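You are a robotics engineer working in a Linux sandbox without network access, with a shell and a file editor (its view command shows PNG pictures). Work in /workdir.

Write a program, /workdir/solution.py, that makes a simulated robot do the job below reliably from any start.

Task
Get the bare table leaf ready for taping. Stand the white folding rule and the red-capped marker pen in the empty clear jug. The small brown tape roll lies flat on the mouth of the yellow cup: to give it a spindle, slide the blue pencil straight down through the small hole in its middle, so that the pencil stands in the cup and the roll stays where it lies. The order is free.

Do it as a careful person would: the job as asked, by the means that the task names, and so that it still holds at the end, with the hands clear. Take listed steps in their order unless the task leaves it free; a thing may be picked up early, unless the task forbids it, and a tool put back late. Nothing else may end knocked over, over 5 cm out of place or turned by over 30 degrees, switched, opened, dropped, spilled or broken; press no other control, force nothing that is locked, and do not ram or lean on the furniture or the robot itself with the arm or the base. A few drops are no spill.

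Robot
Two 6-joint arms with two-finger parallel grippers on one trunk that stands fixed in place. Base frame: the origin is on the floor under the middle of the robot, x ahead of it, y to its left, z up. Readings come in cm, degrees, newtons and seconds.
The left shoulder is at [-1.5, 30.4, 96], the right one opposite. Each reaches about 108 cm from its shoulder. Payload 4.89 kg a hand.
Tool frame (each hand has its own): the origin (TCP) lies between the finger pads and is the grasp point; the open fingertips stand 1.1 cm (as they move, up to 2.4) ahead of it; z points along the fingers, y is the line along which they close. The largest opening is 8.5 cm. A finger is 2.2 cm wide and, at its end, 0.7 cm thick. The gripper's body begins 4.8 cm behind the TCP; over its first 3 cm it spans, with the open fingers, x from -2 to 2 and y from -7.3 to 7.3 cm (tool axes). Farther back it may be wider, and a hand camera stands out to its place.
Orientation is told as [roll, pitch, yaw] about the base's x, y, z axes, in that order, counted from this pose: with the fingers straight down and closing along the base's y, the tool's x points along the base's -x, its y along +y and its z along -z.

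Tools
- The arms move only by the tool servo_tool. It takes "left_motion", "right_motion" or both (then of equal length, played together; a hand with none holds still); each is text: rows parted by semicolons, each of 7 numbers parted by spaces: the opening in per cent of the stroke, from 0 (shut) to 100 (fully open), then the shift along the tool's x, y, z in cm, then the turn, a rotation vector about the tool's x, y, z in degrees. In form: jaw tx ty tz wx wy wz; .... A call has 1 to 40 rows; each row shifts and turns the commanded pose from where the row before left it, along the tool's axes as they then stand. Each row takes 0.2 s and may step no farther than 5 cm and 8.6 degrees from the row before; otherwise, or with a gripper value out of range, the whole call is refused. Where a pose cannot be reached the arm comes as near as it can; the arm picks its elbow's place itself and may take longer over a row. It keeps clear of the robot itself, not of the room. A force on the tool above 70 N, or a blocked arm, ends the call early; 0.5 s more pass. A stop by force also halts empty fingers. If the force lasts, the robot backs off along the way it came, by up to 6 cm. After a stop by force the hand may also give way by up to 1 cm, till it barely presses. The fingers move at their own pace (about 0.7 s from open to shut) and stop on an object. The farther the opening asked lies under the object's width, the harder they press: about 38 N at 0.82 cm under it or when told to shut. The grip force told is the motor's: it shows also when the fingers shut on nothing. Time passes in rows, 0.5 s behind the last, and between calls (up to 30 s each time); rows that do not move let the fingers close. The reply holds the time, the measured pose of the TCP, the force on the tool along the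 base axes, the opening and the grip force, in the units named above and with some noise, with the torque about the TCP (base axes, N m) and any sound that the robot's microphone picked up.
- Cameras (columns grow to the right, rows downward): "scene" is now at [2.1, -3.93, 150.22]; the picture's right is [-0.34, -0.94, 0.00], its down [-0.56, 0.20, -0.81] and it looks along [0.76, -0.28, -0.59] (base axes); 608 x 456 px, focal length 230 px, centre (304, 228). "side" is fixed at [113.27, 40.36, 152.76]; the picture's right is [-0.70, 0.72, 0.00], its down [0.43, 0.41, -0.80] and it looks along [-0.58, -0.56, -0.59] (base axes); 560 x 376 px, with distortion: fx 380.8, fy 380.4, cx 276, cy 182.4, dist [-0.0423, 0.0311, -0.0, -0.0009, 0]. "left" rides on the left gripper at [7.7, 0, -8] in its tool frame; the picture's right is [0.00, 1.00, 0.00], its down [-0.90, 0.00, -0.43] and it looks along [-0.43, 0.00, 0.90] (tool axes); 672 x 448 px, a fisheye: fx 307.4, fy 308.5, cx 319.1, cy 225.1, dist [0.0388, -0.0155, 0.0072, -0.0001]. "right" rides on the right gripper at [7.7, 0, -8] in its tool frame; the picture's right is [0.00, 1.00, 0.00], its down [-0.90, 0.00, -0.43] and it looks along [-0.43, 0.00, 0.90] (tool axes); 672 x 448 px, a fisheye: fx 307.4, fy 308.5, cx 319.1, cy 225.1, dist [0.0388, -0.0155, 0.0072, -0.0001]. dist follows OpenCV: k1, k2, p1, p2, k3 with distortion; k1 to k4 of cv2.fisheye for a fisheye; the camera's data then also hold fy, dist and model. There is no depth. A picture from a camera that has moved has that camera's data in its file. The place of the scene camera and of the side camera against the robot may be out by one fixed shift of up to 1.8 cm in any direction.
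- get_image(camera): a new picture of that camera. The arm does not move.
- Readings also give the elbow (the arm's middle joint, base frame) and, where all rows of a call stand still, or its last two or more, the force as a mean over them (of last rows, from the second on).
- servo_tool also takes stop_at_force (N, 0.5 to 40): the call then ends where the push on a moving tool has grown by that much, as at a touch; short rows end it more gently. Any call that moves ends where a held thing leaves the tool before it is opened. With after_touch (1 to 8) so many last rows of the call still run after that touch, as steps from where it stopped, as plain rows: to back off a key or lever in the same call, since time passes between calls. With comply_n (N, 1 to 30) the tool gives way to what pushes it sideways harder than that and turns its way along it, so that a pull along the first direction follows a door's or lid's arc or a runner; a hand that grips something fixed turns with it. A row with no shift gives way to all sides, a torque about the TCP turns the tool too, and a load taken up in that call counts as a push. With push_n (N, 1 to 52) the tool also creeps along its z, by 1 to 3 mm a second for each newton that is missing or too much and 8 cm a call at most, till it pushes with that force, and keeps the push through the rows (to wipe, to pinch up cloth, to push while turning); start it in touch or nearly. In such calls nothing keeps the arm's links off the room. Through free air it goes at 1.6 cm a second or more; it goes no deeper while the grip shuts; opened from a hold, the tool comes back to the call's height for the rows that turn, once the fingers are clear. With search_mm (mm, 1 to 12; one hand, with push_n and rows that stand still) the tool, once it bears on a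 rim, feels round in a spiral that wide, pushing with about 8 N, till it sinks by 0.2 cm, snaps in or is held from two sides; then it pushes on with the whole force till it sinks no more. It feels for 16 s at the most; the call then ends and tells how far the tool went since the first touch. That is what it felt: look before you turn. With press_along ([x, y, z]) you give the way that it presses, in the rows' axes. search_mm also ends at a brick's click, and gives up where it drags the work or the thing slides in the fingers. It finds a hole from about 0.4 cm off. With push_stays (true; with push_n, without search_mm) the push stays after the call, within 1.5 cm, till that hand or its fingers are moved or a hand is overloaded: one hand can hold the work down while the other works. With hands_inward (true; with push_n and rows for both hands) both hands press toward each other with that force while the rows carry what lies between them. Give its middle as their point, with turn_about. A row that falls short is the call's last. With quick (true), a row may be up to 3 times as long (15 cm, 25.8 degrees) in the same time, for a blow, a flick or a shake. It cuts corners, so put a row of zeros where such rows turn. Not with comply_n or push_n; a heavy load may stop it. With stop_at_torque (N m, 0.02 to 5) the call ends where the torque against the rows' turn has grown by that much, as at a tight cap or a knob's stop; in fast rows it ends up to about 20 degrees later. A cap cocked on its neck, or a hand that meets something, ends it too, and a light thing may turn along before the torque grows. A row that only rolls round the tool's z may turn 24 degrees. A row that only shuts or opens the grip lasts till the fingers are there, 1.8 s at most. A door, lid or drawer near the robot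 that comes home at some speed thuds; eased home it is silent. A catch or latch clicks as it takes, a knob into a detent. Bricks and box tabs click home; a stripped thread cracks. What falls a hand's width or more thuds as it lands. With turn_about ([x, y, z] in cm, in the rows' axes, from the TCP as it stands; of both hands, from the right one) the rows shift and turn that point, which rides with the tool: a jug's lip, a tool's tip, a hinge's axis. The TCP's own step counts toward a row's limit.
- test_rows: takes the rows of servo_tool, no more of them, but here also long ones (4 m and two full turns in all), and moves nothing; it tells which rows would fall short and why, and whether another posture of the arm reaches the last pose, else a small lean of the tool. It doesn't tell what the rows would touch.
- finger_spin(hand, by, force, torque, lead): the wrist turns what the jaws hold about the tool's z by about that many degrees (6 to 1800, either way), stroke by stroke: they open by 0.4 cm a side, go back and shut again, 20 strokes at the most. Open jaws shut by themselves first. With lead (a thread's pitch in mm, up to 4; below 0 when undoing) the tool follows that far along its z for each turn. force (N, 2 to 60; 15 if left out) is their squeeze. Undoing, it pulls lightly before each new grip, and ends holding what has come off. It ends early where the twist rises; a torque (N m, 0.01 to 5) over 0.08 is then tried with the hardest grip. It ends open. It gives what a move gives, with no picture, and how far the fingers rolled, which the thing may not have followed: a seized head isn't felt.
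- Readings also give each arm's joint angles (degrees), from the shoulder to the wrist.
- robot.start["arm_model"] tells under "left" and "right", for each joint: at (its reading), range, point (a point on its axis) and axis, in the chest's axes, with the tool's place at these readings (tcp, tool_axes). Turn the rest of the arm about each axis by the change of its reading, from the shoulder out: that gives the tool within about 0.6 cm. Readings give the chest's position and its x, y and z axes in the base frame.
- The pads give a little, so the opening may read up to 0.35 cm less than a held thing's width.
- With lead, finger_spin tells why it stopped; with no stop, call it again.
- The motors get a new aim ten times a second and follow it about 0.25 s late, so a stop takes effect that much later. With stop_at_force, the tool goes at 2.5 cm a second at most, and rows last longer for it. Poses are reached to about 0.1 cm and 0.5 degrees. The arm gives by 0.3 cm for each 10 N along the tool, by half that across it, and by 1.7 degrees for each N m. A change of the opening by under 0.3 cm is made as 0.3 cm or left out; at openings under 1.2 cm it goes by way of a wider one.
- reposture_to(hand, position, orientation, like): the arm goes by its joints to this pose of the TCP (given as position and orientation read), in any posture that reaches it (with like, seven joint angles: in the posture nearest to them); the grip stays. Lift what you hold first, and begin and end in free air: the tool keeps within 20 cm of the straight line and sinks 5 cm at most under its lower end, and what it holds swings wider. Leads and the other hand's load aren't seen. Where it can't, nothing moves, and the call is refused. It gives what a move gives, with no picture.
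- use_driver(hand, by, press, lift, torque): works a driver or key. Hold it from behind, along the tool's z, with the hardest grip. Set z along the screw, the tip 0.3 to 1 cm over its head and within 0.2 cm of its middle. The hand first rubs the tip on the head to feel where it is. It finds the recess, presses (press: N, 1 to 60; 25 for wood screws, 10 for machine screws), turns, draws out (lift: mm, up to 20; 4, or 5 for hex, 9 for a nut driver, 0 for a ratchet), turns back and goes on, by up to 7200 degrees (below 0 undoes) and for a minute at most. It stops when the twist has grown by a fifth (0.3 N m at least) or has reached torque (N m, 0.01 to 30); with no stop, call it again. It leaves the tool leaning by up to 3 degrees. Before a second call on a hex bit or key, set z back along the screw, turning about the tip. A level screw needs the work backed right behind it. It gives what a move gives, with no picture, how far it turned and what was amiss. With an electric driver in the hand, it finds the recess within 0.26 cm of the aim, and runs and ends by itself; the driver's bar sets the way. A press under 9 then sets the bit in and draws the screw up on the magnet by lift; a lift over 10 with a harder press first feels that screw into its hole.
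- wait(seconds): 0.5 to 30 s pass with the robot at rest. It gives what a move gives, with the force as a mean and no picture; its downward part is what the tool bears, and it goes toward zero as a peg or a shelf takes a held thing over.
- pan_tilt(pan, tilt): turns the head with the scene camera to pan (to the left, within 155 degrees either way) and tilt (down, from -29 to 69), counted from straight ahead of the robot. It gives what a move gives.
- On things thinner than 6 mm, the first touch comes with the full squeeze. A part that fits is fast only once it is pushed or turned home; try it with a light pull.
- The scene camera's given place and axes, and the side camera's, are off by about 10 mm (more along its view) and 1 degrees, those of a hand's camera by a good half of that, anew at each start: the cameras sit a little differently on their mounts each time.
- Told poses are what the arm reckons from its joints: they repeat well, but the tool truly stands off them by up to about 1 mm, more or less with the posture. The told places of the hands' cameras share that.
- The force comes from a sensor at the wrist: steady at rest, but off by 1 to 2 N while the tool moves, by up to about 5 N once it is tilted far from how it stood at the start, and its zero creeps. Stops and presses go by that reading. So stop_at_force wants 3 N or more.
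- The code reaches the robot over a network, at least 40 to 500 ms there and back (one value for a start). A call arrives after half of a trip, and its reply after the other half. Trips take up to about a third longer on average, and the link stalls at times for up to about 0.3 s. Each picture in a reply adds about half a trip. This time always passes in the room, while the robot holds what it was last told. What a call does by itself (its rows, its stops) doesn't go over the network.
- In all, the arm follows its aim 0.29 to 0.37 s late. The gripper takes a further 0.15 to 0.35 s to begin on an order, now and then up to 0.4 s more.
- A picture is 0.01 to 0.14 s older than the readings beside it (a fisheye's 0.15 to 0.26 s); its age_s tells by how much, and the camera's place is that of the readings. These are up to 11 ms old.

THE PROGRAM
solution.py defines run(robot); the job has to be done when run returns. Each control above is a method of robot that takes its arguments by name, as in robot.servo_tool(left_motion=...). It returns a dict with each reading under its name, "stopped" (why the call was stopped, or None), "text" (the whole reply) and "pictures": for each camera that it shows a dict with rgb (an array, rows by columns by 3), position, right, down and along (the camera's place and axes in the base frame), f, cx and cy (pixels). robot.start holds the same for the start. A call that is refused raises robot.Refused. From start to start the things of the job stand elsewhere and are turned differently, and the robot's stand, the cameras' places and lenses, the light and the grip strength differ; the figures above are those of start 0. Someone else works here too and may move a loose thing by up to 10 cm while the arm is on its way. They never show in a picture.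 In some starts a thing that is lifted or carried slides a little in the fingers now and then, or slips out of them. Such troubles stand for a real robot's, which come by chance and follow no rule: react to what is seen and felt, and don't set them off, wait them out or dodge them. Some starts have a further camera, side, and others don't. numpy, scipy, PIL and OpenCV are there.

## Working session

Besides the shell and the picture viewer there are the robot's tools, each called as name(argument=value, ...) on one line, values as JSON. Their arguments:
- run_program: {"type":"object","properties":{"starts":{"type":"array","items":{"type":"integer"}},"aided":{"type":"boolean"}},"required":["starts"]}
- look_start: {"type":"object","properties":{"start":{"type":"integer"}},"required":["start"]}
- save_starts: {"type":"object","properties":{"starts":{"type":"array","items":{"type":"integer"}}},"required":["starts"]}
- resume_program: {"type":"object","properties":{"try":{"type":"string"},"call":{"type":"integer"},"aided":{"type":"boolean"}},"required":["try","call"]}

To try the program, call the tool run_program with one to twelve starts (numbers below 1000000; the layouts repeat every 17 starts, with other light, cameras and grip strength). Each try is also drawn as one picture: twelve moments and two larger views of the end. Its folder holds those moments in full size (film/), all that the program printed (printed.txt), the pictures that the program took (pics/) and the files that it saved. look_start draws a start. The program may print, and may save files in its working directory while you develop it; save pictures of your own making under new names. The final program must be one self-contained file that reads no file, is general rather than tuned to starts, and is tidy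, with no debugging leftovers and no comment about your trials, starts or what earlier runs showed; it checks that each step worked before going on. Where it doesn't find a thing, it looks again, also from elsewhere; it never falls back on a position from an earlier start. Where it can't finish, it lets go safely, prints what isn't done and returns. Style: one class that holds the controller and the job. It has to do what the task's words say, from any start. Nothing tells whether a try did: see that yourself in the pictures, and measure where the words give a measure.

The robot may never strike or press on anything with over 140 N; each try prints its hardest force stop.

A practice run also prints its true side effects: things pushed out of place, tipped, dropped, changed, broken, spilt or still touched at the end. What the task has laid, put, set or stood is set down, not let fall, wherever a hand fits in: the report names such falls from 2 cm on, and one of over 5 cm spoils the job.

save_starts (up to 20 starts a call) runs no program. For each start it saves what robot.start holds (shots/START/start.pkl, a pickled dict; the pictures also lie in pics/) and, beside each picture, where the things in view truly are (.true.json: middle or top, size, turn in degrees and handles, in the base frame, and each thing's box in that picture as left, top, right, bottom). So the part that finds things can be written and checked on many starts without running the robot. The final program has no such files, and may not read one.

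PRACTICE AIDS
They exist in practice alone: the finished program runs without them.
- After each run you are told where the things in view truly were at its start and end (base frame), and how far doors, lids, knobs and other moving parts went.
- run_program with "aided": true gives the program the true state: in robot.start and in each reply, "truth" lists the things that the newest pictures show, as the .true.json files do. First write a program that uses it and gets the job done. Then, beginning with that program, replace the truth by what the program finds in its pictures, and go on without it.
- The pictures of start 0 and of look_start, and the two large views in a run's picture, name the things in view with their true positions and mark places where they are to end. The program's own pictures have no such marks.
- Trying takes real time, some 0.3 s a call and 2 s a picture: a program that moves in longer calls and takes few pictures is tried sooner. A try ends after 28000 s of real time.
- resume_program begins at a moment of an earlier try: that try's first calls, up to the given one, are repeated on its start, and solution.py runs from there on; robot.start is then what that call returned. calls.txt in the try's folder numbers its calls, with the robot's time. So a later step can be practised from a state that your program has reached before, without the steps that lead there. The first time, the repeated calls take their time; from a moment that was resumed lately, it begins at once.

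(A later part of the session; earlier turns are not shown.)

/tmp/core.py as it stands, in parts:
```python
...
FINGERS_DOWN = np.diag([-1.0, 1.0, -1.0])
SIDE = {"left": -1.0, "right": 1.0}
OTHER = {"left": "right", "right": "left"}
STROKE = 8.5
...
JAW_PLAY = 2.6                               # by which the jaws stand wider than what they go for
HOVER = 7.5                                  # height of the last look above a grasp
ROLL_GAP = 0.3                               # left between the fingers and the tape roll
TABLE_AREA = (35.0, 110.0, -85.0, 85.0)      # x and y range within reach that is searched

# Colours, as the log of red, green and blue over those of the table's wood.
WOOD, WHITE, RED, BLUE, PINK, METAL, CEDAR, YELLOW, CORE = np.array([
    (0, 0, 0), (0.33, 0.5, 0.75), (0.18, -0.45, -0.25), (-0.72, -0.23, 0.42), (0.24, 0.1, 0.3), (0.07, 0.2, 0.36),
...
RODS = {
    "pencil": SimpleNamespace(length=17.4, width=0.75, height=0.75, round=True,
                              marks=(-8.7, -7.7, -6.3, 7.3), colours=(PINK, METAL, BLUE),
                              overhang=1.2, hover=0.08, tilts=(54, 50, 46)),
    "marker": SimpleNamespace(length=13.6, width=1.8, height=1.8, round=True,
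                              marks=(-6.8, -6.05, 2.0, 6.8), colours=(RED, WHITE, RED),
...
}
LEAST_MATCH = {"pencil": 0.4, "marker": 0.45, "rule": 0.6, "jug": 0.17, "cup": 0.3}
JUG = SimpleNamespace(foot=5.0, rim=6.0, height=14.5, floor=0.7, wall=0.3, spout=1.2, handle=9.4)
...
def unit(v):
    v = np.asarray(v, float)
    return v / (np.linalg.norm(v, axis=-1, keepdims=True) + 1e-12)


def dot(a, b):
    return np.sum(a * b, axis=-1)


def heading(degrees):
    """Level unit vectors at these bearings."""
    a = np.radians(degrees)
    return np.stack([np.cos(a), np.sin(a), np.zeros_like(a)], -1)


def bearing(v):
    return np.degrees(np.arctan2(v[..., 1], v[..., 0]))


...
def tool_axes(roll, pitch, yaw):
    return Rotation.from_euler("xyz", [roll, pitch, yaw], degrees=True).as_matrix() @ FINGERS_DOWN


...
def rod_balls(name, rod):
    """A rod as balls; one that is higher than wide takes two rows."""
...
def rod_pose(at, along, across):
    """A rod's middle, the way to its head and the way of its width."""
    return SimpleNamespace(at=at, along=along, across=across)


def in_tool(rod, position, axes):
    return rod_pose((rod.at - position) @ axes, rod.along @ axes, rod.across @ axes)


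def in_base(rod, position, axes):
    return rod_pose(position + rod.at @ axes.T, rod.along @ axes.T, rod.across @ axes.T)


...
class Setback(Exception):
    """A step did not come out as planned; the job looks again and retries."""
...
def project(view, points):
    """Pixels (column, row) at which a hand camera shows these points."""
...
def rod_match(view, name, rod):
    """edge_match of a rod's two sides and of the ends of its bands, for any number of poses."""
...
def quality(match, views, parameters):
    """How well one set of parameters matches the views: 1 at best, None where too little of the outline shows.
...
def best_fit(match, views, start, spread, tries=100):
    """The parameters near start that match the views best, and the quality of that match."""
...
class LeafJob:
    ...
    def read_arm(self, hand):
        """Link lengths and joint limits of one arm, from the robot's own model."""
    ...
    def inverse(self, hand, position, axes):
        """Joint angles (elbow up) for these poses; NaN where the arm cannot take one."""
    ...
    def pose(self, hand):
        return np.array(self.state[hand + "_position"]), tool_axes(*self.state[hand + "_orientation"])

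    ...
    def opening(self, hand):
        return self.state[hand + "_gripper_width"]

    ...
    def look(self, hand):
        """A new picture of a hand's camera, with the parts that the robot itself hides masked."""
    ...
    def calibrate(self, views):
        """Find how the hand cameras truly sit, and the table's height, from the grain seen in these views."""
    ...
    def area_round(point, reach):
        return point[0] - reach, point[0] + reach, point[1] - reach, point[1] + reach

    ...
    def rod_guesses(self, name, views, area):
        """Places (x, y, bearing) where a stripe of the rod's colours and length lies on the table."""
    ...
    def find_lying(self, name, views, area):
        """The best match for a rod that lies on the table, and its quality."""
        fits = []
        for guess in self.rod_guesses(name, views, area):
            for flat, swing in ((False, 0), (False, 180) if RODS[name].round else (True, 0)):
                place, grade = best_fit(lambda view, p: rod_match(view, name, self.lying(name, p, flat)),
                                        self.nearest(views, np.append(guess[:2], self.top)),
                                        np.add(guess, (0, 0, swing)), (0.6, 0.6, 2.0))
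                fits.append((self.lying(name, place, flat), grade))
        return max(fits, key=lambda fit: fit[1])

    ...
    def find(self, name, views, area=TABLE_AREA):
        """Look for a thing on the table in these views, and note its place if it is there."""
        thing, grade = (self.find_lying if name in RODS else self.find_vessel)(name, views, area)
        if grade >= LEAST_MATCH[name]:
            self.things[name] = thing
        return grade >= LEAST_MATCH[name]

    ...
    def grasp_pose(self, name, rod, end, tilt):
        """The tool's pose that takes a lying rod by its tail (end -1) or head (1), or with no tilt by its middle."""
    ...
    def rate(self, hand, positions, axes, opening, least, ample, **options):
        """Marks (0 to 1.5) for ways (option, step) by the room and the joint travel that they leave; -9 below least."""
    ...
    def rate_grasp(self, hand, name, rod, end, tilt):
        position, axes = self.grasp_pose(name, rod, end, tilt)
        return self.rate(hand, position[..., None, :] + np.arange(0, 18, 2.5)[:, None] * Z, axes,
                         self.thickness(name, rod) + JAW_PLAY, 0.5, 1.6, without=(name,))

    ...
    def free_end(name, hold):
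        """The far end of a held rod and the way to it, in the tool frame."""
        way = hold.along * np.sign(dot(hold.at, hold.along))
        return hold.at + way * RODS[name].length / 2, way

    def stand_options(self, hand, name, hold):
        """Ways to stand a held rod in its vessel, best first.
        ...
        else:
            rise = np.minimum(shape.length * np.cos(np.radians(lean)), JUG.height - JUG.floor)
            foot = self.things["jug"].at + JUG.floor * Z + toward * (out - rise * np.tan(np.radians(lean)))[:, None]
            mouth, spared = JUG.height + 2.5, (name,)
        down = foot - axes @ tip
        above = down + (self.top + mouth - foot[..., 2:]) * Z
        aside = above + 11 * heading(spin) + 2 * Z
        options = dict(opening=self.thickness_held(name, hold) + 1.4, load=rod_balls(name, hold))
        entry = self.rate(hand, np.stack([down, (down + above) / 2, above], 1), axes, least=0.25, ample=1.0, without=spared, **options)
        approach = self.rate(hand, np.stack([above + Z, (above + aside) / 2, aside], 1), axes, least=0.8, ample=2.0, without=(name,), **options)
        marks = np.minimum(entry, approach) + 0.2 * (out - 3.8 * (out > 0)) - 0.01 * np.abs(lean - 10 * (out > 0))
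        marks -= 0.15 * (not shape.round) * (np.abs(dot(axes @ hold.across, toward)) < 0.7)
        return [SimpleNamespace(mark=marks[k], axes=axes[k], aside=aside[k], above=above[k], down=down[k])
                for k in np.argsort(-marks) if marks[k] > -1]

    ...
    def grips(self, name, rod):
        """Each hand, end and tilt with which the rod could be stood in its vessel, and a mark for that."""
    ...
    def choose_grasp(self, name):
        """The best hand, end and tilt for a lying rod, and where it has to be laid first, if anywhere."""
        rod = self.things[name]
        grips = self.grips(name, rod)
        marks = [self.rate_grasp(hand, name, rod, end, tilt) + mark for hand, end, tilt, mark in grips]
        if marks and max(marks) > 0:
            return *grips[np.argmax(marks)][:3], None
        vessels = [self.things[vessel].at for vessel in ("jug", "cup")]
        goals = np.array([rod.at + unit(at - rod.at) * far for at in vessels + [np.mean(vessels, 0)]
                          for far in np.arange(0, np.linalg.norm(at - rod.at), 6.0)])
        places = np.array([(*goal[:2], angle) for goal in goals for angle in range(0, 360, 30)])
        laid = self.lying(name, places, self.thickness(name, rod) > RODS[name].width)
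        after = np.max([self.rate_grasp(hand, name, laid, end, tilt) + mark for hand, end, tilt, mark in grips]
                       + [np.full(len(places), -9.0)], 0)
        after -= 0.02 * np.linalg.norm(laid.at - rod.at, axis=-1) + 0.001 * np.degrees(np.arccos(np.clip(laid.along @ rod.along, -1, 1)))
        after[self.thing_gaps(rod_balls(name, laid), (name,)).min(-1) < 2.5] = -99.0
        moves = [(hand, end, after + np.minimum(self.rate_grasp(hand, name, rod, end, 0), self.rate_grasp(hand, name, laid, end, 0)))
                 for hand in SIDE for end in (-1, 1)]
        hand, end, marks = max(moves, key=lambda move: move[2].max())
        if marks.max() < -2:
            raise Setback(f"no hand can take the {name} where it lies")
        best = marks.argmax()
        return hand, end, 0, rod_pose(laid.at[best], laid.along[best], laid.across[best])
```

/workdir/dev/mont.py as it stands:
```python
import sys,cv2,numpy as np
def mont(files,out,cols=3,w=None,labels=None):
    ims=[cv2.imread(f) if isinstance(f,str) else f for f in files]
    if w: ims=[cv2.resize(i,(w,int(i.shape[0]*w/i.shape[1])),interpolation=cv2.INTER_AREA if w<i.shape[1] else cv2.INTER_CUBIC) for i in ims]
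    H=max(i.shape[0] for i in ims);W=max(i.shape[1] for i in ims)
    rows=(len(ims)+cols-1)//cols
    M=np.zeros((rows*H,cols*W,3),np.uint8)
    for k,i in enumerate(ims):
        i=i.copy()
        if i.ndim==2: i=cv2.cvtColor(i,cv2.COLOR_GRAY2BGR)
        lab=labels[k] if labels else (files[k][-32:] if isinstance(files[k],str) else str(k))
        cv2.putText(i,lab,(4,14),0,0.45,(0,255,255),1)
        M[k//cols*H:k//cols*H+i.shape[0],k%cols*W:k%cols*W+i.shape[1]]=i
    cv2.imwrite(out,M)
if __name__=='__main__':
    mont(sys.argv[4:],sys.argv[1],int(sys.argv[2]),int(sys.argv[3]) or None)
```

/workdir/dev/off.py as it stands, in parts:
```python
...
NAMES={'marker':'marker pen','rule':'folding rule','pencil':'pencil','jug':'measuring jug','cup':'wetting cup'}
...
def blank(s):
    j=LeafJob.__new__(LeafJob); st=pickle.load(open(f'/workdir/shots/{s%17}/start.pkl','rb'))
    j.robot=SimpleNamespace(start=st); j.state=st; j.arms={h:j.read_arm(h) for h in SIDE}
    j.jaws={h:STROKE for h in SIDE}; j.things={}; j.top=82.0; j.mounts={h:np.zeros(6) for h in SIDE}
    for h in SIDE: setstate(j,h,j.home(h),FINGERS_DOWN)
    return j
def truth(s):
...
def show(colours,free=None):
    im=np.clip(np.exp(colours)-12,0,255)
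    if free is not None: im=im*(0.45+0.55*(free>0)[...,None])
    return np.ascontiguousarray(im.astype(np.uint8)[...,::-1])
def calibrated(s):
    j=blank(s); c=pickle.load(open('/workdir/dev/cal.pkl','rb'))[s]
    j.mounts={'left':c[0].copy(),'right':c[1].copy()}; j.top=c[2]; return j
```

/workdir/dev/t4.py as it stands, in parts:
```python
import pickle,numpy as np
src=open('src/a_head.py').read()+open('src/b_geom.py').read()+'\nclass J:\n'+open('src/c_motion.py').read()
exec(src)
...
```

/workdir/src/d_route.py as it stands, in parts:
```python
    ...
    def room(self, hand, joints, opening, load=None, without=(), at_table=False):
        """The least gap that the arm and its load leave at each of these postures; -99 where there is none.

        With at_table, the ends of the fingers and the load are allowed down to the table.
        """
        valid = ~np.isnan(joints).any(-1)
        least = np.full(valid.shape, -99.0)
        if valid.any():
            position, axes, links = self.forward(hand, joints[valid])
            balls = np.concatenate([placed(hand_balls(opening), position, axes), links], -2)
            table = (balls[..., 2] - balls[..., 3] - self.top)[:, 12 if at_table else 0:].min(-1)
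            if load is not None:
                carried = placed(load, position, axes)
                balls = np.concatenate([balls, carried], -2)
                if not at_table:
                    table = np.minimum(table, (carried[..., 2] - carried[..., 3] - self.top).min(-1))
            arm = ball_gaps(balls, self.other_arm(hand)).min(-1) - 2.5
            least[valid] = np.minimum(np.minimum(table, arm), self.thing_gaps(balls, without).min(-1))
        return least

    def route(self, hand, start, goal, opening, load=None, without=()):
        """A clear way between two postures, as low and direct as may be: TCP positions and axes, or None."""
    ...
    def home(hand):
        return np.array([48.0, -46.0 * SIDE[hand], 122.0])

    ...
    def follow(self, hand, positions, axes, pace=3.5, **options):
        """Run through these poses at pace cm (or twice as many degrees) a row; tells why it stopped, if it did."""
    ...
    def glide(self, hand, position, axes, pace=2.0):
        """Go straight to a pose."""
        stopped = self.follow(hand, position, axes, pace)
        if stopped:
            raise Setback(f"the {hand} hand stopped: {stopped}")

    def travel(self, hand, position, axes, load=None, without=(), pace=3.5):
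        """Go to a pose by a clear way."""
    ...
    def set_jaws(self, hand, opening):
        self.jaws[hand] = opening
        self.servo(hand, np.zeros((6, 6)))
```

```bash
cd /workdir; python3 - <<'E'
p='src/d_route.py'; s=open(p).read()
s=s.replace("""        With at_table, the ends of the fingers and the load are allowed down to the table.
""","""        With at_table, the pads and the load are allowed down to the table, and the rest 1 cm nearer to it.
""")
s=s.replace("[:, 12 if at_table else 0:].min(-1)\n","[:, 12 if at_table else 0:].min(-1) + at_table\n")
open(p,'w').write(s)
p='src/g_plan.py'; s=open(p).read()
s=s.replace("self.thickness(name, rod) + JAW_PLAY, 0.5, 1.6, without=(name,))","self.thickness(name, rod) + JAW_PLAY, 1.4 if tilt else 0.3, 2.6, without=(name,))")
s=s.replace("""        if marks and max(marks) > 0:
            return *grips[np.argmax(marks)][:3], None
""","""        for hand, end, tilt, _ in (grips[k] for k in np.argsort(marks)[::-1] if marks[k] > 0):
            position, axes = self.grasp_pose(name, rod, end, tilt)
            ends = self.inverse(hand, np.array([self.home(hand), position + HOVER * Z]), np.array([FINGERS_DOWN, axes]))
            if self.route(hand, *ends, self.thickness(name, rod) + JAW_PLAY):
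                return hand, end, tilt, None
""")
s=s.replace("""np.stack([down, (down + above) / 2, above], 1), axes, least=0.25""","""np.stack([down, (down + above) / 2, above], 1), axes, least=0.25""")
s=s.replace("""        marks = np.minimum(entry, approach) +""","""        leave = self.rate(hand, np.stack([down - far * axes[..., 2] for far in (3, BACK_OFF)], 1), axes,
                          options["opening"], least=0.4, ample=1.0, without=(name,))
        marks = np.min([entry, approach, leave], 0) +""")
open(p,'w').write(s)
p='src/a_head.py'; s=open(p).read()
s=s.replace("ROLL_GAP =","BACK_OFF = 7.0                               # way back along the fingers after letting go\nROLL_GAP =",1)
s=s.replace("LEAST_MATCH =",'''VESSEL = {"pencil": "cup", "marker": "jug", "rule": "jug"}
LEAST_MATCH =''')
s=s.replace("\n# Colours, as",'''SURVEY = (((64, 46, 118), (0, 0, 0)), ((66, 40, 112), (0, 0, -85)), ((68, 24, 112), (25, 0, 0)),
          ((64, 12, 118), (0, 0, 0)), ((64, 22, 112), (0, 0, 85)), ((54, 30, 112), (0, -25, 0)))    # of the left hand

# Colours, as''')
open(p,'w').write(s)
p='src/f_find.py'; s=open(p).read()
s=s.replace("""        fits = []
        for guess in self.rod_guesses(name, views, area):
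""","""        fits, guesses = [], self.rod_guesses(name, views, area)
        if name in self.things:
            guesses.append((*self.things[name].at[:2], bearing(self.things[name].along)))
        for guess in guesses:
""")
s+='''
    def find_standing(self, name, views):
        """Look for the marker or the rule inside the jug, and note its pose if it stands there."""
        jug, shape = self.things["jug"], RODS[name]

        def posed(p, end):
            """p: the foot's place and the slope, each in x and y, and the bearing of the width."""
            up = unit(p[..., 2:4] @ [X, Y] + Z)
            foot = jug.at + p[..., :2] @ [X, Y] + (JUG.floor + 0.3) * Z
            return rod_pose(foot + up * shape.length / 2, end * up, unit(np.cross(heading(p[..., 4] + 90), up)))

        feet = [(x, y) for x in np.arange(-4, 4.1, 0.8) for y in np.arange(-4, 4.1, 0.8) if np.hypot(x, y) < 4.2]
        tops = np.vstack([far * heading(np.arange(0, 360, 50 / far))[:, :2] for far in (4.7, 3.6, 2.4, 1.0)])
        rise = lambda run: np.sqrt(shape.length ** 2 - run @ run) if shape.length < JUG.height else JUG.height
        tried = np.array([(*foot, *(top - foot) / rise(top - foot), np.degrees(np.arctan2(top[1], top[0])))
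                          for foot in feet for top in tops])
        fits = []
        for end in (1, -1) if shape.round else (1,):
            match = lambda view, p: rod_match(view, name, posed(p, end))
            scores = sum(match(view, tried)[0].sum(-1) for view in views)
            for start in tried[np.argsort(-scores)[:3]]:
                p, grade = best_fit(match, views, start, (0.4, 0.4, 0.03, 0.03, 30), 200)
                fits.append((posed(p, end), grade if np.hypot(*p[:2]) < JUG.foot else 0.0))
        rod, grade = max(fits, key=lambda fit: fit[1])
        if grade >= LEAST_MATCH["standing"]:
            self.things[name] = rod
        return grade >= LEAST_MATCH["standing"]

    def find_held(self, view, name, hold):
        """The pose of a held rod in the tool frame, as the hand's own camera shows it, and the match's quality."""
        pads, normal = np.array([0, 0, 1.2]), np.cross(Y, hold.along)

        def posed(p):
            """p: its slide along itself, shift and swing between the pads, and small errors across them."""
            turned = Rotation.from_rotvec(p[..., 2:3] * Y + p[..., 4:] * normal, degrees=True)
            at = turned.apply(hold.at - pads + p[..., :1] * hold.along + p[..., 1:2] * normal) + pads + p[..., 3:4] * Y
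            return rod_pose(at, turned.apply(hold.along), turned.apply(hold.across))

        unmasked = SimpleNamespace(**{**vars(view), "free": np.ones_like(view.free)})
        match = lambda view, p: rod_match(view, name, in_base(posed(p), *view.tool))
        p, grade = best_fit(match, [unmasked], np.zeros(5), (0.6, 0.2, 3, 0.12, 0.4), 300)
        return posed(p), grade
'''
open(p,'w').write(s)
p='src/a_head.py'; s=open(p).read()
s=s.replace('"cup": 0.3}','"cup": 0.3, "standing": 0.3, "held": 0.3}')
open(p,'w').write(s)
E
cat > src/c0_class.py <<'E'


class LeafJob:
    """Controls the two arms, and does the job with them."""

    def __init__(self, robot):
        self.robot, self.state = robot, robot.start
        self.arms = {hand: self.read_arm(hand) for hand in SIDE}
        self.jaws = {hand: STROKE for hand in SIDE}
        self.mounts = {hand: np.zeros(6) for hand in SIDE}
        self.top = 82.0                      # the table's height, until it is measured
        self.things = {}                     # where each thing was last seen
        self.hold = None                     # the rod in hand, in the tool frame
        self.done = set()
E
cat > src/h_handle.py <<'E'

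    # ------------------------------------------------------------------ looking round

    def go_home(self, hand):
        position, axes = self.pose(hand)
        if np.linalg.norm(position - self.home(hand)) > 2 or np.trace(axes @ FINGERS_DOWN) < 2.9:
            self.travel(hand, self.home(hand), FINGERS_DOWN)

    def look_from(self, hand, position, axes):
        """A list with the picture from this pose, or an empty one if the hand cannot go there."""
        self.go_home(OTHER[hand])
        self.jaws[hand] = STROKE
        if self.room(hand, self.inverse(hand, position, axes), STROKE) < 2:
            return []
        self.travel(hand, position, axes)
        return [self.look(hand)]

    def survey(self, shift=(0, 0, 0)):
        """Pictures of the whole table, from both hands."""
        return [view for hand, s in SIDE.items() for position, angles in SURVEY
                for view in self.look_from(hand, np.add(position, shift) * (1, -s, 1), tool_axes(*np.multiply(angles, (-s, 1, -s))))]

    def look_down_on(self, point, yaws, height=32.0):
        """Pictures of a place on the table from several sides."""
        hand, views = "left" if point[1] > 0 else "right", []
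        for yaw in yaws:
            axes = tool_axes(0, 0, yaw)
            views += self.look_from(hand, point * (X + Y) + (self.top + height) * Z + 5 * axes[:, 0], axes)
        return views

    def search(self, name):
        """Find a thing again: round its last place, and failing that on the whole table."""
        last = self.things[name].at if name in self.things else None
        if last is not None and self.find(name, self.look_down_on(last, (-60, 60)), self.area_round(last, 26)):
            return
        if not self.find(name, self.survey((3, 4, 2))):
            raise Setback(f"the {name} is nowhere to be seen")

    # ------------------------------------------------------------------ handling

    def lower(self, hand, position, axes, feel=0.0, force=5.0):
        """Go down to a pose, the last stretch creeping to feel beyond it; tells how far short a touch ended it."""
        way = unit(position - self.pose(hand)[0])
        stopped = self.follow(hand, position - 1.5 * feel * way, axes, 0.5, stop_at_force=force)
        if feel and not stopped:
            stopped = self.follow(hand, position + feel * way, axes, 0.07, stop_at_force=3.0)
        return dot(position - self.pose(hand)[0], way), stopped

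    def rise(self, hand, by):
        position, axes = self.pose(hand)
        self.glide(hand, position + by * Z, axes, 1.2)

    def take(self, hand, name, end, tilt):
        """Grasp a lying rod and lift it; False if it no longer lies as planned."""
        expected, shape = self.things[name], RODS[name]
        thickness = self.thickness(name, expected)
        self.go_home(OTHER[hand])
        self.jaws[hand] = thickness + JAW_PLAY
        position, axes = self.grasp_pose(name, expected, end, tilt)
        self.travel(hand, position + HOVER * Z, axes)
        if not self.find(name, [self.look(hand)], self.area_round(expected.at, 24)):
            self.search(name)
            return False
        rod = self.things[name]
        if not shape.round and dot(rod.along, expected.along) < 0:
            rod.along = -rod.along
        if np.linalg.norm(rod.at - expected.at) > 1.0 or dot(rod.along, expected.along) < 0.995:
            return False
        position, axes = self.grasp_pose(name, rod, end, tilt)
        self.glide(hand, position + (shape.height + 1) * Z, axes, 1.5)
        short, touched = self.lower(hand, position, axes, feel=0.3 * (shape.hover < 0.15))
        if short > 0.6:
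            raise Setback(f"the fingers met something at the {name}")
        if shape.hover < 0.15:
            self.glide(hand, position + (short + shape.hover + 0.05 if touched else 0) * Z, axes)
        self.set_jaws(hand, 0.0)
        if abs(self.opening(hand) + 0.1 - thickness) > 0.4:
            raise Setback(f"the fingers missed the {name}")
        hold = in_tool(rod, *self.pose(hand))
        self.hold = rod_pose(hold.at * (X + Z), unit(hold.along * (X + Z)), hold.across)
        self.rise(hand, HOVER if tilt else 3.0)
        self.check_hold(hand, name)
        return True

    def check_hold(self, hand, name):
        """Look how the rod now sits in the fingers; returns the picture."""
        view = self.look(hand)
        if self.opening(hand) < RODS[name].width - 0.5:
            raise Setback(f"the {name} has slipped out")
        hold, grade = self.find_held(view, name, self.hold)
        if grade >= LEAST_MATCH["held"]:
            self.hold = hold
        return view

    def let_go(self, hand, name):
        """Open the fingers and draw them back."""
        self.things[name], self.hold = in_base(self.hold, *self.pose(hand)), None
        self.set_jaws(hand, self.opening(hand) + 1.6)
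        position, axes = self.pose(hand)
        self.glide(hand, position - BACK_OFF * axes[:, 2], axes, 0.8)

    def lay(self, hand, name, place):
        """Set the held rod down on the table."""
        frames = [np.array([v, Y if v is self.hold.along else side, np.cross(v, Y if v is self.hold.along else side)])
                  for v, side in ((self.hold.along, Y), (place.along, None))] if False else None
        level = unit(np.cross(Z, place.along)) * np.sign(dot(np.cross(self.hold.along, Y), Z * 1.0) or 1)
        side = unit(np.cross(self.hold.along, Y))
        up = side * -np.sign(side[2])
        axes = np.column_stack([place.along, Z, np.cross(place.along, Z)]) @ np.array([self.hold.along, up, np.cross(self.hold.along, up)])
        position = place.at - axes @ self.hold.at
        self.travel(hand, position + 3 * Z, axes, rod_balls(name, self.hold), (name,), 2.5)
        self.lower(hand, position, axes, feel=0.3)
        self.let_go(hand, name)

    def pick(self, name):
        """Take the rod by an end, first laying it better where that is needed; returns the hand."""
        for _ in range(6):
            hand, end, tilt, place = self.choose_grasp(name)
            if self.take(hand, name, end, tilt):
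                if place is None:
                    return hand
                self.lay(hand, name, place)
        raise Setback(f"the {name} could not be taken")

    def next_stand(self, hand, name, stage):
        """Bring the held rod to a stage of the best way of standing it that is near; returns that way."""
        options, load = self.stand_options(hand, name, self.hold), rod_balls(name, self.hold)
        joints = self.joints(hand)
        for option in options:
            option.goal = self.inverse(hand, getattr(option, stage), option.axes)
            option.mark -= np.abs(option.goal - joints).max() / (800 if stage == "aside" else 60)
        for option in sorted(options, key=lambda option: -option.mark)[:12]:
            way = self.route(hand, joints, option.goal, self.opening(hand), load, (name,))
            if way:
                self.glide(hand, way[0][1:-1], way[1][1:-1], 2.5)
                self.glide(hand, getattr(option, stage), option.axes)
                return option
        raise Setback(f"no way to stand the {name} as it is held")

    def stand(self, hand, name):
        """Carry the held rod to its vessel, line it up by sight, lower it in and let go."""
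        vessel, stage = VESSEL[name], "aside"
        for _ in range(8):
            way = self.next_stand(hand, name, stage)
            before = self.free_end(name, self.hold)[0], self.things[vessel].at
            view = self.check_hold(hand, name)
            if stage == "aside" or name == "pencil":
                if not self.find(vessel, [view], self.area_round(before[1], 13)):
                    if stage == "aside":
                        raise Setback(f"the {vessel} is not where it was")
                    stage = "aside"
                    continue
            off = way.axes @ (self.free_end(name, self.hold)[0] - before[0]) - (self.things[vessel].at - before[1])
            if stage == "above" and np.linalg.norm(off[:2]) < (0.15 if name == "pencil" else 0.6):
                break
            stage = "above"
        else:
            raise Setback(f"the {name} could not be lined up")
        short, _ = self.lower(hand, way.down - off * (X + Y), way.axes, feel=0.0 if name == "pencil" else 0.6, force=3.5)
        if short > 1.6:
            self.glide(hand, way.above, way.axes, 1.0)
            raise Setback(f"the {name} met something on its way into the {vessel}")
        self.let_go(hand, name)

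    # ------------------------------------------------------------------ the job

    def run(self):
        views = self.survey()
        if not self.calibrate(views):
            print("The cameras could not be calibrated.")
        for name in ("jug", "cup", *RODS):
            self.find(name, views)
        for name in RODS:
            try:
                hand = self.pick(name)
                self.stand(hand, name)
                views = self.look_down_on(self.things[VESSEL[name]].at, (-75, 0, 75))
                if name != "pencil":
                    self.find("jug", views, self.area_round(self.things["jug"].at, 5))
                    self.find_standing(name, views)
                else:
                    del self.things[name]
            except Setback as setback:
                print(setback)
                return
        for hand in SIDE:
            self.go_home(hand)
E
python3 - <<'E'
p='/workdir/src/h_handle.py'; s=open(p).read()
a=s.index("        frames = [np.array([v, Y if"); b=s.index("        side = unit(np.cross(self.hold.along, Y))")
open(p,'w').write(s[:a]+s[b:])
E
cat > src/z_run.py <<'E'


def run(robot):
    LeafJob(robot).run()
E
cat > dev/tail.py <<'E'


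import pickle, functools, traceback
def run(robot):
    L=open('log.txt','w'); rec=[]; last={}
    np.set_printoptions(precision=2,suppress=True,linewidth=200)
    def say(*a): print('%6.1f'%job.state['clock'],*a,file=L,flush=True)
    class Spy:
        start=robot.start; Refused=robot.Refused
        def __getattr__(s,k):
            def call(**kw):
                r=getattr(robot,k)(**kw); last['n']=last.get('n',0)+1
                if k=='get_image':
                    last['pic']=r['pictures'][kw['camera']]; last['truth']=r.get('truth')
                    for t in r.get('truth') or []:
                        o=last.get(t['name'])
                        if o is not None and np.linalg.norm(np.subtract(o,t['centre']))>0.25: say('   TRUTH',t['name'],o,'->',t['centre'],t['yaw'],t['tilt'])
                        last[t['name']]=t['centre']
                elif r.get('stopped'): say('   STOP',r['stopped'],{k:v for k,v in kw.items() if 'motion' not in k},[r[h+'_contact_force'] for h in SIDE])
                if 'sound' in r['text'].lower() or 'heard' in r['text'].lower(): say('   SOUND',[l for l in r['text'].split('\n') if 'sound' in l.lower() or 'heard' in l.lower()])
                return r
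            return call
    job=LeafJob(Spy())
    def short(v):
        if isinstance(v,SimpleNamespace): return 'view' if hasattr(v,'colours') else '{'+' '.join(f'{k}={short(x)}' for k,x in vars(v).items() if k in('at','along','handle','mark','down'))+'}'
        if isinstance(v,(list,tuple)): return '%d views'%len(v) if len(v) and hasattr(v[0],'colours') else '('+', '.join(map(short,v))+')'
        if isinstance(v,(float,np.floating)): return '%.2f'%v
        if isinstance(v,np.ndarray) and v.ndim>1: return 'M'
        return str(v)
    def wrap(k):
        f=getattr(job,k)
        def g(*a,**kw):
            n=last.get('n',0); before=dict(hold=job.hold,things=pickle.loads(pickle.dumps(job.things)))
            try: r=f(*a,**kw)
            except Setback as e: say(f'[{n}]',k,short(a),'SETBACK',e); raise
            if k=='look':
                r.index=len([e for e in rec if e['kind']=='look'])
                rec.append(dict(kind='look',pic=last['pic'],truth=last['truth'],view={q:w for q,w in vars(r).items() if q not in('colours','free')},free=np.packbits(r.free),opening=job.opening(a[0]),top=job.top,**before))
            else:
                if k.startswith('find') or k.startswith('see'):
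                    vs=[x for x in a if hasattr(x,'colours')]+[y for x in a if isinstance(x,list) for y in x]
                    rec.append(dict(kind=k,args=[x for x in a if not hasattr(x,'colours') and not isinstance(x,list)],views=[v.index for v in vs],result=r,top=job.top,**before))
                    say(f'[{n}]',k,[x for x in a if isinstance(x,str)],[v.index for v in vs],'=',short(r))
                else: say(f'[{n}]',k,short(a),'=',short(r),*([short(job.pose(a[0])[0]),job.opening(a[0])] if a and isinstance(a[0],str) and a[0] in SIDE else []))
            return r
        setattr(job,k,g)
    for k in dir(job):
        if k in ('look','calibrate','choose_grasp','take','lower','set_jaws','let_go','lay','next_stand','stand','search','recover','watch','confirm','attempt') or k.startswith('find_') or k.startswith('see_'): wrap(k)
    try: job.run()
    except Exception: say(traceback.format_exc()); print(traceback.format_exc()[-300:])
    say('END calls',last['n'],sorted(job.done))
    pickle.dump(rec,open('rec.pkl','wb'))
E
cat > dev/build.sh <<'E'
cd /workdir/dev; python3 -c "import off" && if [ "$1" = final ]; then cp /tmp/core.py ../solution.py; else cat /tmp/core.py tail.py > ../solution.py; fi
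E
sed -i "s/j=LeafJob.__new__(LeafJob); st=pickle.load(open(f'\/workdir\/shots\/{s%17}\/start.pkl','rb'))/st=pickle.load(open(f'\/workdir\/shots\/{s%17}\/start.pkl','rb')); j=LeafJob(SimpleNamespace(start=st))/" dev/off.py
bash dev/build.sh; grep -n "class " solution.py; wc -l solution.py
```

```text
141:class Setback(Exception):
345:class LeafJob:
1100:    class Spy:
1144 solution.py
```

run_program(starts=[0], aided=true)

```text
start 0: the program ran to its end; ended at 129 s after 61 calls; force stops 0; side effects: pencil is still touched; picture: runs/007_start0/film.png
truly, at the start (base frame, cm): marker pen middle [65.1, -20.1, 82.9], turned -91.0 degrees; measuring jug middle [78.6, -34.6, 89.2], turned -83.0 degrees; folding rule middle [64.3, -55.7, 83.7], turned -39.0 degrees; pencil middle [74.6, 16.3, 82.4], turned -44.0 degrees; wetting cup middle [80.6, -4.0, 90.3], turned 52.0 degrees
truly, at the end (base frame, cm): marker pen middle [65.1, -20.1, 82.9], turned -91.0 degrees; measuring jug middle [78.6, -34.6, 89.2], turned -83.0 degrees; folding rule middle [64.3, -55.7, 83.7], turned -39.0 degrees; pencil middle [80.1, -3.8, 111.5], turned 136.0 degrees; wetting cup middle [80.6, -4.0, 90.3], turned 52.0 degrees; small tape roll middle [80.6, -4.0, 99.3], turned 52.0 degrees; long veneer strip middle [93.2, -10.9, 82.1], turned 90.0 degrees
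the pencil met something on its way into the cup
```

```bash
cd /workdir/runs/007_start0; cut -c1-230 log.txt; ls . pics | head -60 | tr '\n' ' '
```

```text
  66.2 [38] calibrate (12 views) = True
  66.2 [38] find_vessel ['jug'] [0, 1, 2, 3, 4, 5, 6, 7, 8, 9, 10, 11] = ({at=[ 78.26 -33.16  82.07] handle=279.26}, 0.40)
  66.2 [38] find_vessel ['cup'] [0, 1, 2, 3, 4, 5, 6, 7, 8, 9, 10, 11] = ({at=[80.45 -3.97 82.07]}, 0.89)
  66.2 [38] find_lying ['pencil'] [0, 1, 2, 3, 4, 5, 6, 7, 8, 9, 10, 11] = ({at=[74.66 16.13 82.45] along=[ 0.72 -0.7   0.  ]}, 0.77)
  66.2 [38] find_lying ['marker'] [0, 1, 2, 3, 4, 5, 6, 7, 8, 9, 10, 11] = ({at=[ 65.15 -20.08  82.97] along=[-0.01 -1.    0.  ]}, 0.74)
  66.2 [38] find_lying ['rule'] [0, 1, 2, 3, 4, 5, 6, 7, 8, 9, 10, 11] = ({at=[ 64.26 -55.68  83.77] along=[-0.77  0.64  0.  ]}, 0.93)
  66.2 [38] choose_grasp (pencil) = (left, -1, 54, None)
  89.5    TRUTH short veneer piece [101.3, 34.6, 82.1] -> [101.2, 50.9, 82.1] 90.0 0
  89.5 [42] find_lying ['pencil'] [12] = ({at=[74.62 16.13 82.45] along=[ 0.72 -0.69  0.  ]}, 0.68)
  97.9 [43] lower (left, [68.25 22.25 84.48], M) = (-0.19, None) [68.26 22.26 84.29] 3.37
 101.7 [46] set_jaws (left, 0.00) = None [68.24 22.26 84.38] 0.75
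 105.8    TRUTH pencil [74.6, 16.3, 82.4] -> [74.6, 16.2, 89.9] -43.0 1
 105.8    TRUTH short veneer piece [101.2, 50.9, 82.1] -> [101.3, 34.6, 82.1] 90.0 0
 105.8    TRUTH short veneer piece [101.3, 34.6, 82.1] -> [101.2, 50.9, 82.1] 90.0 0
 105.8 [50] find_held ['pencil'] [13] = ({at=[4.09 0.03 9.44] along=[ 0.53 -0.01  0.85]}, 0.64)
 105.8 [38] take (left, pencil, -1, 54) = True [68.22 22.23 91.91] 0.75
 117.9 [50] next_stand (left, pencil, aside) = {mark=1.33 down=[ 78.93  -3.75 103.13]} [ 68.33  -0.94 122.19] 0.75
 119.2    TRUTH pencil [74.6, 16.2, 89.9] -> [69.5, -1.3, 113.3] 167.0 85
 119.2 [55] find_held ['pencil'] [14] = ({at=[ 3.99 -0.21  9.64] along=[ 0.55 -0.02  0.84]}, 0.65)
 119.2 [55] find_vessel ['cup'] [14] = ({at=[80.58 -4.13 82.07]}, 0.49)
 123.0 [55] next_stand (left, pencil, above) = {mark=1.21 down=[ 78.9   -3.2  103.12]} [ 78.86  -3.17 120.36] 0.75
 124.3    TRUTH pencil [69.5, -1.3, 113.3] -> [80.2, -3.8, 111.5] 143.0 87
 124.3 [59] find_held ['pencil'] [15] = ({at=[ 4.04 -0.16  9.36] along=[ 0.53 -0.02  0.85]}, 0.66)
 124.3 [59] find_vessel ['cup'] [15] = ({at=[80.55 -4.01 82.07]}, 0.72)
 124.3    STOP stopped in row 9 (left hand): the force on the tool changed by as much as was asked; the commanded pose now lies on the row's line, as far along as the tool got {'stop_at_force': 3.5} [[-0.4, 2.8, 2.9], [-0.2, 0.4, 
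 127.4 [59] lower (left, [ 78.84  -3.19 103.12], M) = (14.44, stopped in row 9 (left hand): the force on the tool changed by as much as was asked; the commanded pose now lies on the row's line, as far along as the tool got) [ 78.8
 129.3 [50] stand (left, pencil) SETBACK the pencil met something on its way into the cup
 129.3 END calls 61 []
.: calls.txt film film.png log.txt pics printed.txt rec.pkl solution.py  pics: 000_left.json 000_left.png 000_right.json 000_right.png 000_scene.json 000_scene.png 000_side.json 000_side.png 005_left.json 005_left.png 009_left.json 009_left.png 013_left.json 013_left.png 017_left.json 017_left.png 021_left.json 021_left.png 025_left.json 025_left.png 030_right.json 030_right.png 034_right.json 034_right.png 038_right.json 038_right.png 042_right.json 042_right.png 046_right.json 046_right.png 050_right.json 050_right.png 056_left.json 056_left.png 066_left.json 066_left.png 072_left.json 072_left.png 077_left.json 077_left.png 
```

View /workdir/runs/007_start0/film.png

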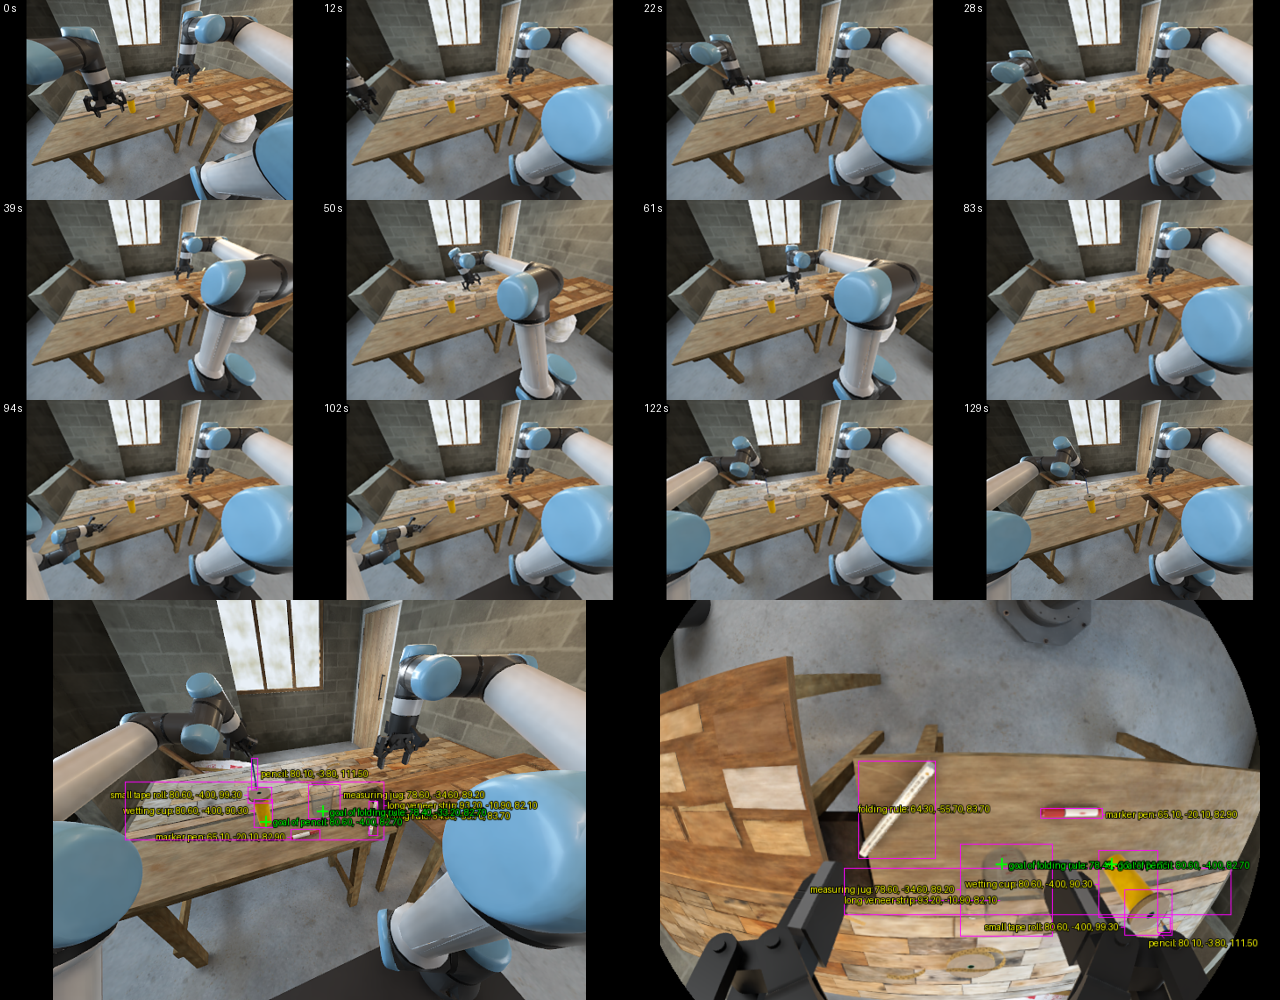

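```bash
cd /workdir/dev; cat >> off.py <<'E'
def load(run):
    rec=pickle.load(open(glob.glob(f'/workdir/runs/{run}*/rec.pkl')[0],'rb')); V=[]
    for e in rec:
        if e['kind']=='look':
            v=SimpleNamespace(**e['view']); v.rgb=e['pic']['rgb']; v.colours=np.log(v.rgb.astype(np.float32)+12)
            v.free=np.unpackbits(e['free']).reshape(v.rgb.shape[:2]); v.truth={t['name']:t for t in e['truth'] or []}
            v.opening=e['opening']; v.top=e['top']; v.hold=e['hold']; v.things=e['things']; V.append(v)
    return V,[e for e in rec if e['kind']!='look']
def true_rod(v,n):
    t=v.truth.get(NAMES[n])
    if t is None: return None
    a=np.radians(t['tilt']); d=heading(np.float64(t['yaw']))
    return t,d
def draw_rod(im,v,n,rod,col,k=1,off=(0,0)):
    sh=RODS[n]; side=unit(np.cross(rod.along,rod.at-v.told_at))
    for m in list(sh.marks)+[sh.length/2]:
        q=(project(v,rod.at+m*rod.along+np.array([[-1],[1]])*side*sh.width/2)-off+0.5)*k-0.5
        for p in q: cv2.circle(im,tuple(np.round(p).astype(int)),2,col,-1)
E
cat > t7.py <<'E'
from off import *
V,E=load('007_start0'); ims=[]
for e in E:
    if e['kind']=='find_held':
        v=V[e['views'][0]]; im=cv2.resize(show(v.colours)[:,220:420],None,fx=2.4,fy=2.4,interpolation=cv2.INTER_CUBIC)
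        draw_rod(im,v,'pencil',in_base(E[6+3]['hold'] if 0 else V[13].hold,*v.tool),(0,255,0),2.4,(220,0))
        draw_rod(im,v,'pencil',in_base(e['result'][0],*v.tool),(0,0,255),2.4,(220,0))
        print(vars(e['hold']),v.truth['pencil'],in_base(V[13].hold,*v.tool).at)
        ims.append(im)
mont(ims,'/tmp/a.png',3)
E
python3 t7.py
```

```text
{'at': array([ 3.71, -0.  ,  8.26]), 'along': array([ 0.59, -0.  ,  0.8 ]), 'across': array([-0., -1.,  0.])} {'name': 'pencil', 'centre': [74.6, 16.2, 89.9], 'size': [17.2, 0.8, 0.8], 'yaw': -43.0, 'tilt': 1, 'foot_top_z': [89.5, 90.3]} [74.59 16.09 89.98]
{'at': array([4.09, 0.03, 9.44]), 'along': array([ 0.53, -0.01,  0.85]), 'across': array([-0.01, -1.  , -0.01])} {'name': 'pencil', 'centre': [69.5, -1.3, 113.3], 'size': [17.2, 0.8, 0.8], 'yaw': 167.0, 'tilt': 85, 'foot_top_z': [104.7, 121.9]} [ 69.47  -1.15 113.24]
{'at': array([ 3.99, -0.21,  9.64]), 'along': array([ 0.55, -0.02,  0.84]), 'across': array([-0.02, -1.  , -0.02])} {'name': 'pencil', 'centre': [80.2, -3.8, 111.5], 'size': [17.2, 0.8, 0.8], 'yaw': 143.0, 'tilt': 87, 'foot_top_z': [102.9, 120.1]} [ 80.16  -3.69 111.41]
```

View /tmp/a.png

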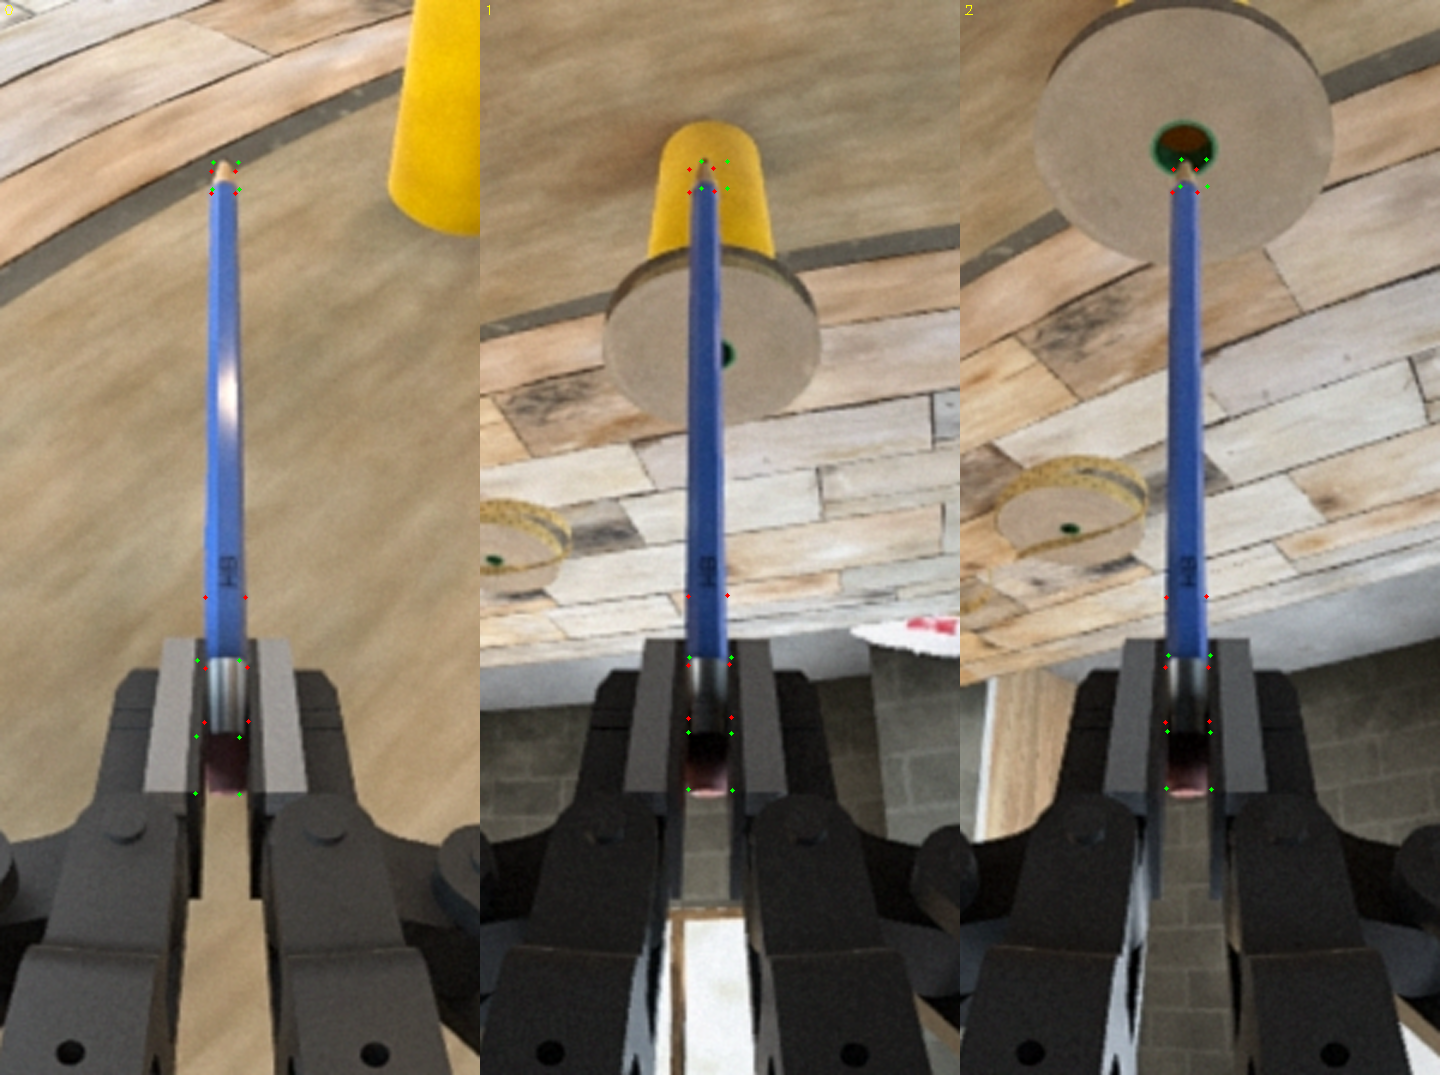

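```bash
cd /workdir/dev; cat > t7.py <<'E'
from off import *
V,E=load('007_start0')
for v in V:
    p,R=v.tool; A=R.T@v.told_axes
    if v is V[0]: A0=A
    print(v.hand,(v.told_at-p)@R,Rotation.from_matrix(A@A0.T).as_rotvec(degrees=True),Rotation.from_matrix(R@FINGERS_DOWN).as_euler('xyz',degrees=True))
rec=pickle.load(open('/workdir/runs/007_start0/rec.pkl','rb'))
print({k:v for k,v in [e for e in rec if e['kind']=='look'][-1]['pic'].items() if k!='rgb'})
E
python3 t7.py; tail -12 ../runs/007_start0/calls.txt | cut -c1-200
```

```text
left [ 7.79 -0.08 -8.03] [0. 0. 0.] [ 0.1 -0.1 -0.1]
left [ 7.61 -0.1  -8.03] [-0.07 -0.08  0.02] [ -0.3   0.  -84.6]
left [ 7.77 -0.07 -8.06] [-0.08 -0.1  -0.02] [24.7 -0.1 -0.2]
left [ 7.76 -0.05 -8.06] [-0.1  -0.05  0.05] [0.3 0.1 0. ]
left [ 7.79  0.09 -8.03] [-0.09 -0.01  0.01] [-0.1  0.2 85. ]
left [ 7.75 -0.07 -8.07] [-0.06 -0.01 -0.01] [  0.2 -25.   -0.1]
right [ 7.76  0.01 -8.04] [-0.1  -0.06  0.  ] [0. 0. 0.]
right [ 7.67  0.06 -8.02] [-0.05 -0.05  0.05] [ 0.1 -0.  84.8]
right [ 7.78  0.03 -8.02] [-0.   -0.01 -0.04] [-24.8  -0.1  -0. ]
right [ 7.77  0.03 -8.03] [-0.1  -0.08  0.01] [-0.3  0.   0. ]
right [ 7.74 -0.06 -8.  ] [-0.04 -0.1   0.02] [  0.1   0.1 -84.8]
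right [ 7.76  0.02 -8.06] [-0.1  -0.1  -0.02] [ -0.1 -24.8   0.1]
left [ 7.72  0.12 -8.04] [-0.13 -0.01 -0.05] [ -0.2  53.6 135.4]
left [ 7.75  0.1  -8.04] [-0.2  -0.05 -0.01] [ -0.4  53.5 135.7]
left [ 7.71 -0.09 -8.1 ] [-0.05 -0.02  0.03] [  0.7 -31.6 -15.5]
left [ 7.68 -0.07 -8.07] [-0.04 -0.1   0.01] [  1.5 -33.  -30.7]
{'position': array([ 69.4 ,   2.12, 122.94]), 'right': array([0.5 , 0.87, 0.02]), 'down': array([ 0.44, -0.28,  0.85]), 'along': array([ 0.74, -0.42, -0.52]), 'f': 307.4, 'cx': 319.1, 'cy': 225.1, 'fy': 308.5, 'dist': array([ 0.04, -0.02,  0.01, -0.  ]), 'model': 'fisheye', 'age_s': 0.202}
50 106.0 s get_image
51 115.1 s servo_tool
52 116.8 s servo_tool
53 117.9 s servo_tool
54 119.2 s wait
55 119.5 s get_image
56 122.0 s servo_tool
57 123.0 s servo_tool
58 124.3 s wait
59 124.6 s get_image
60 127.4 s servo_tool
61 129.3 s servo_tool
```

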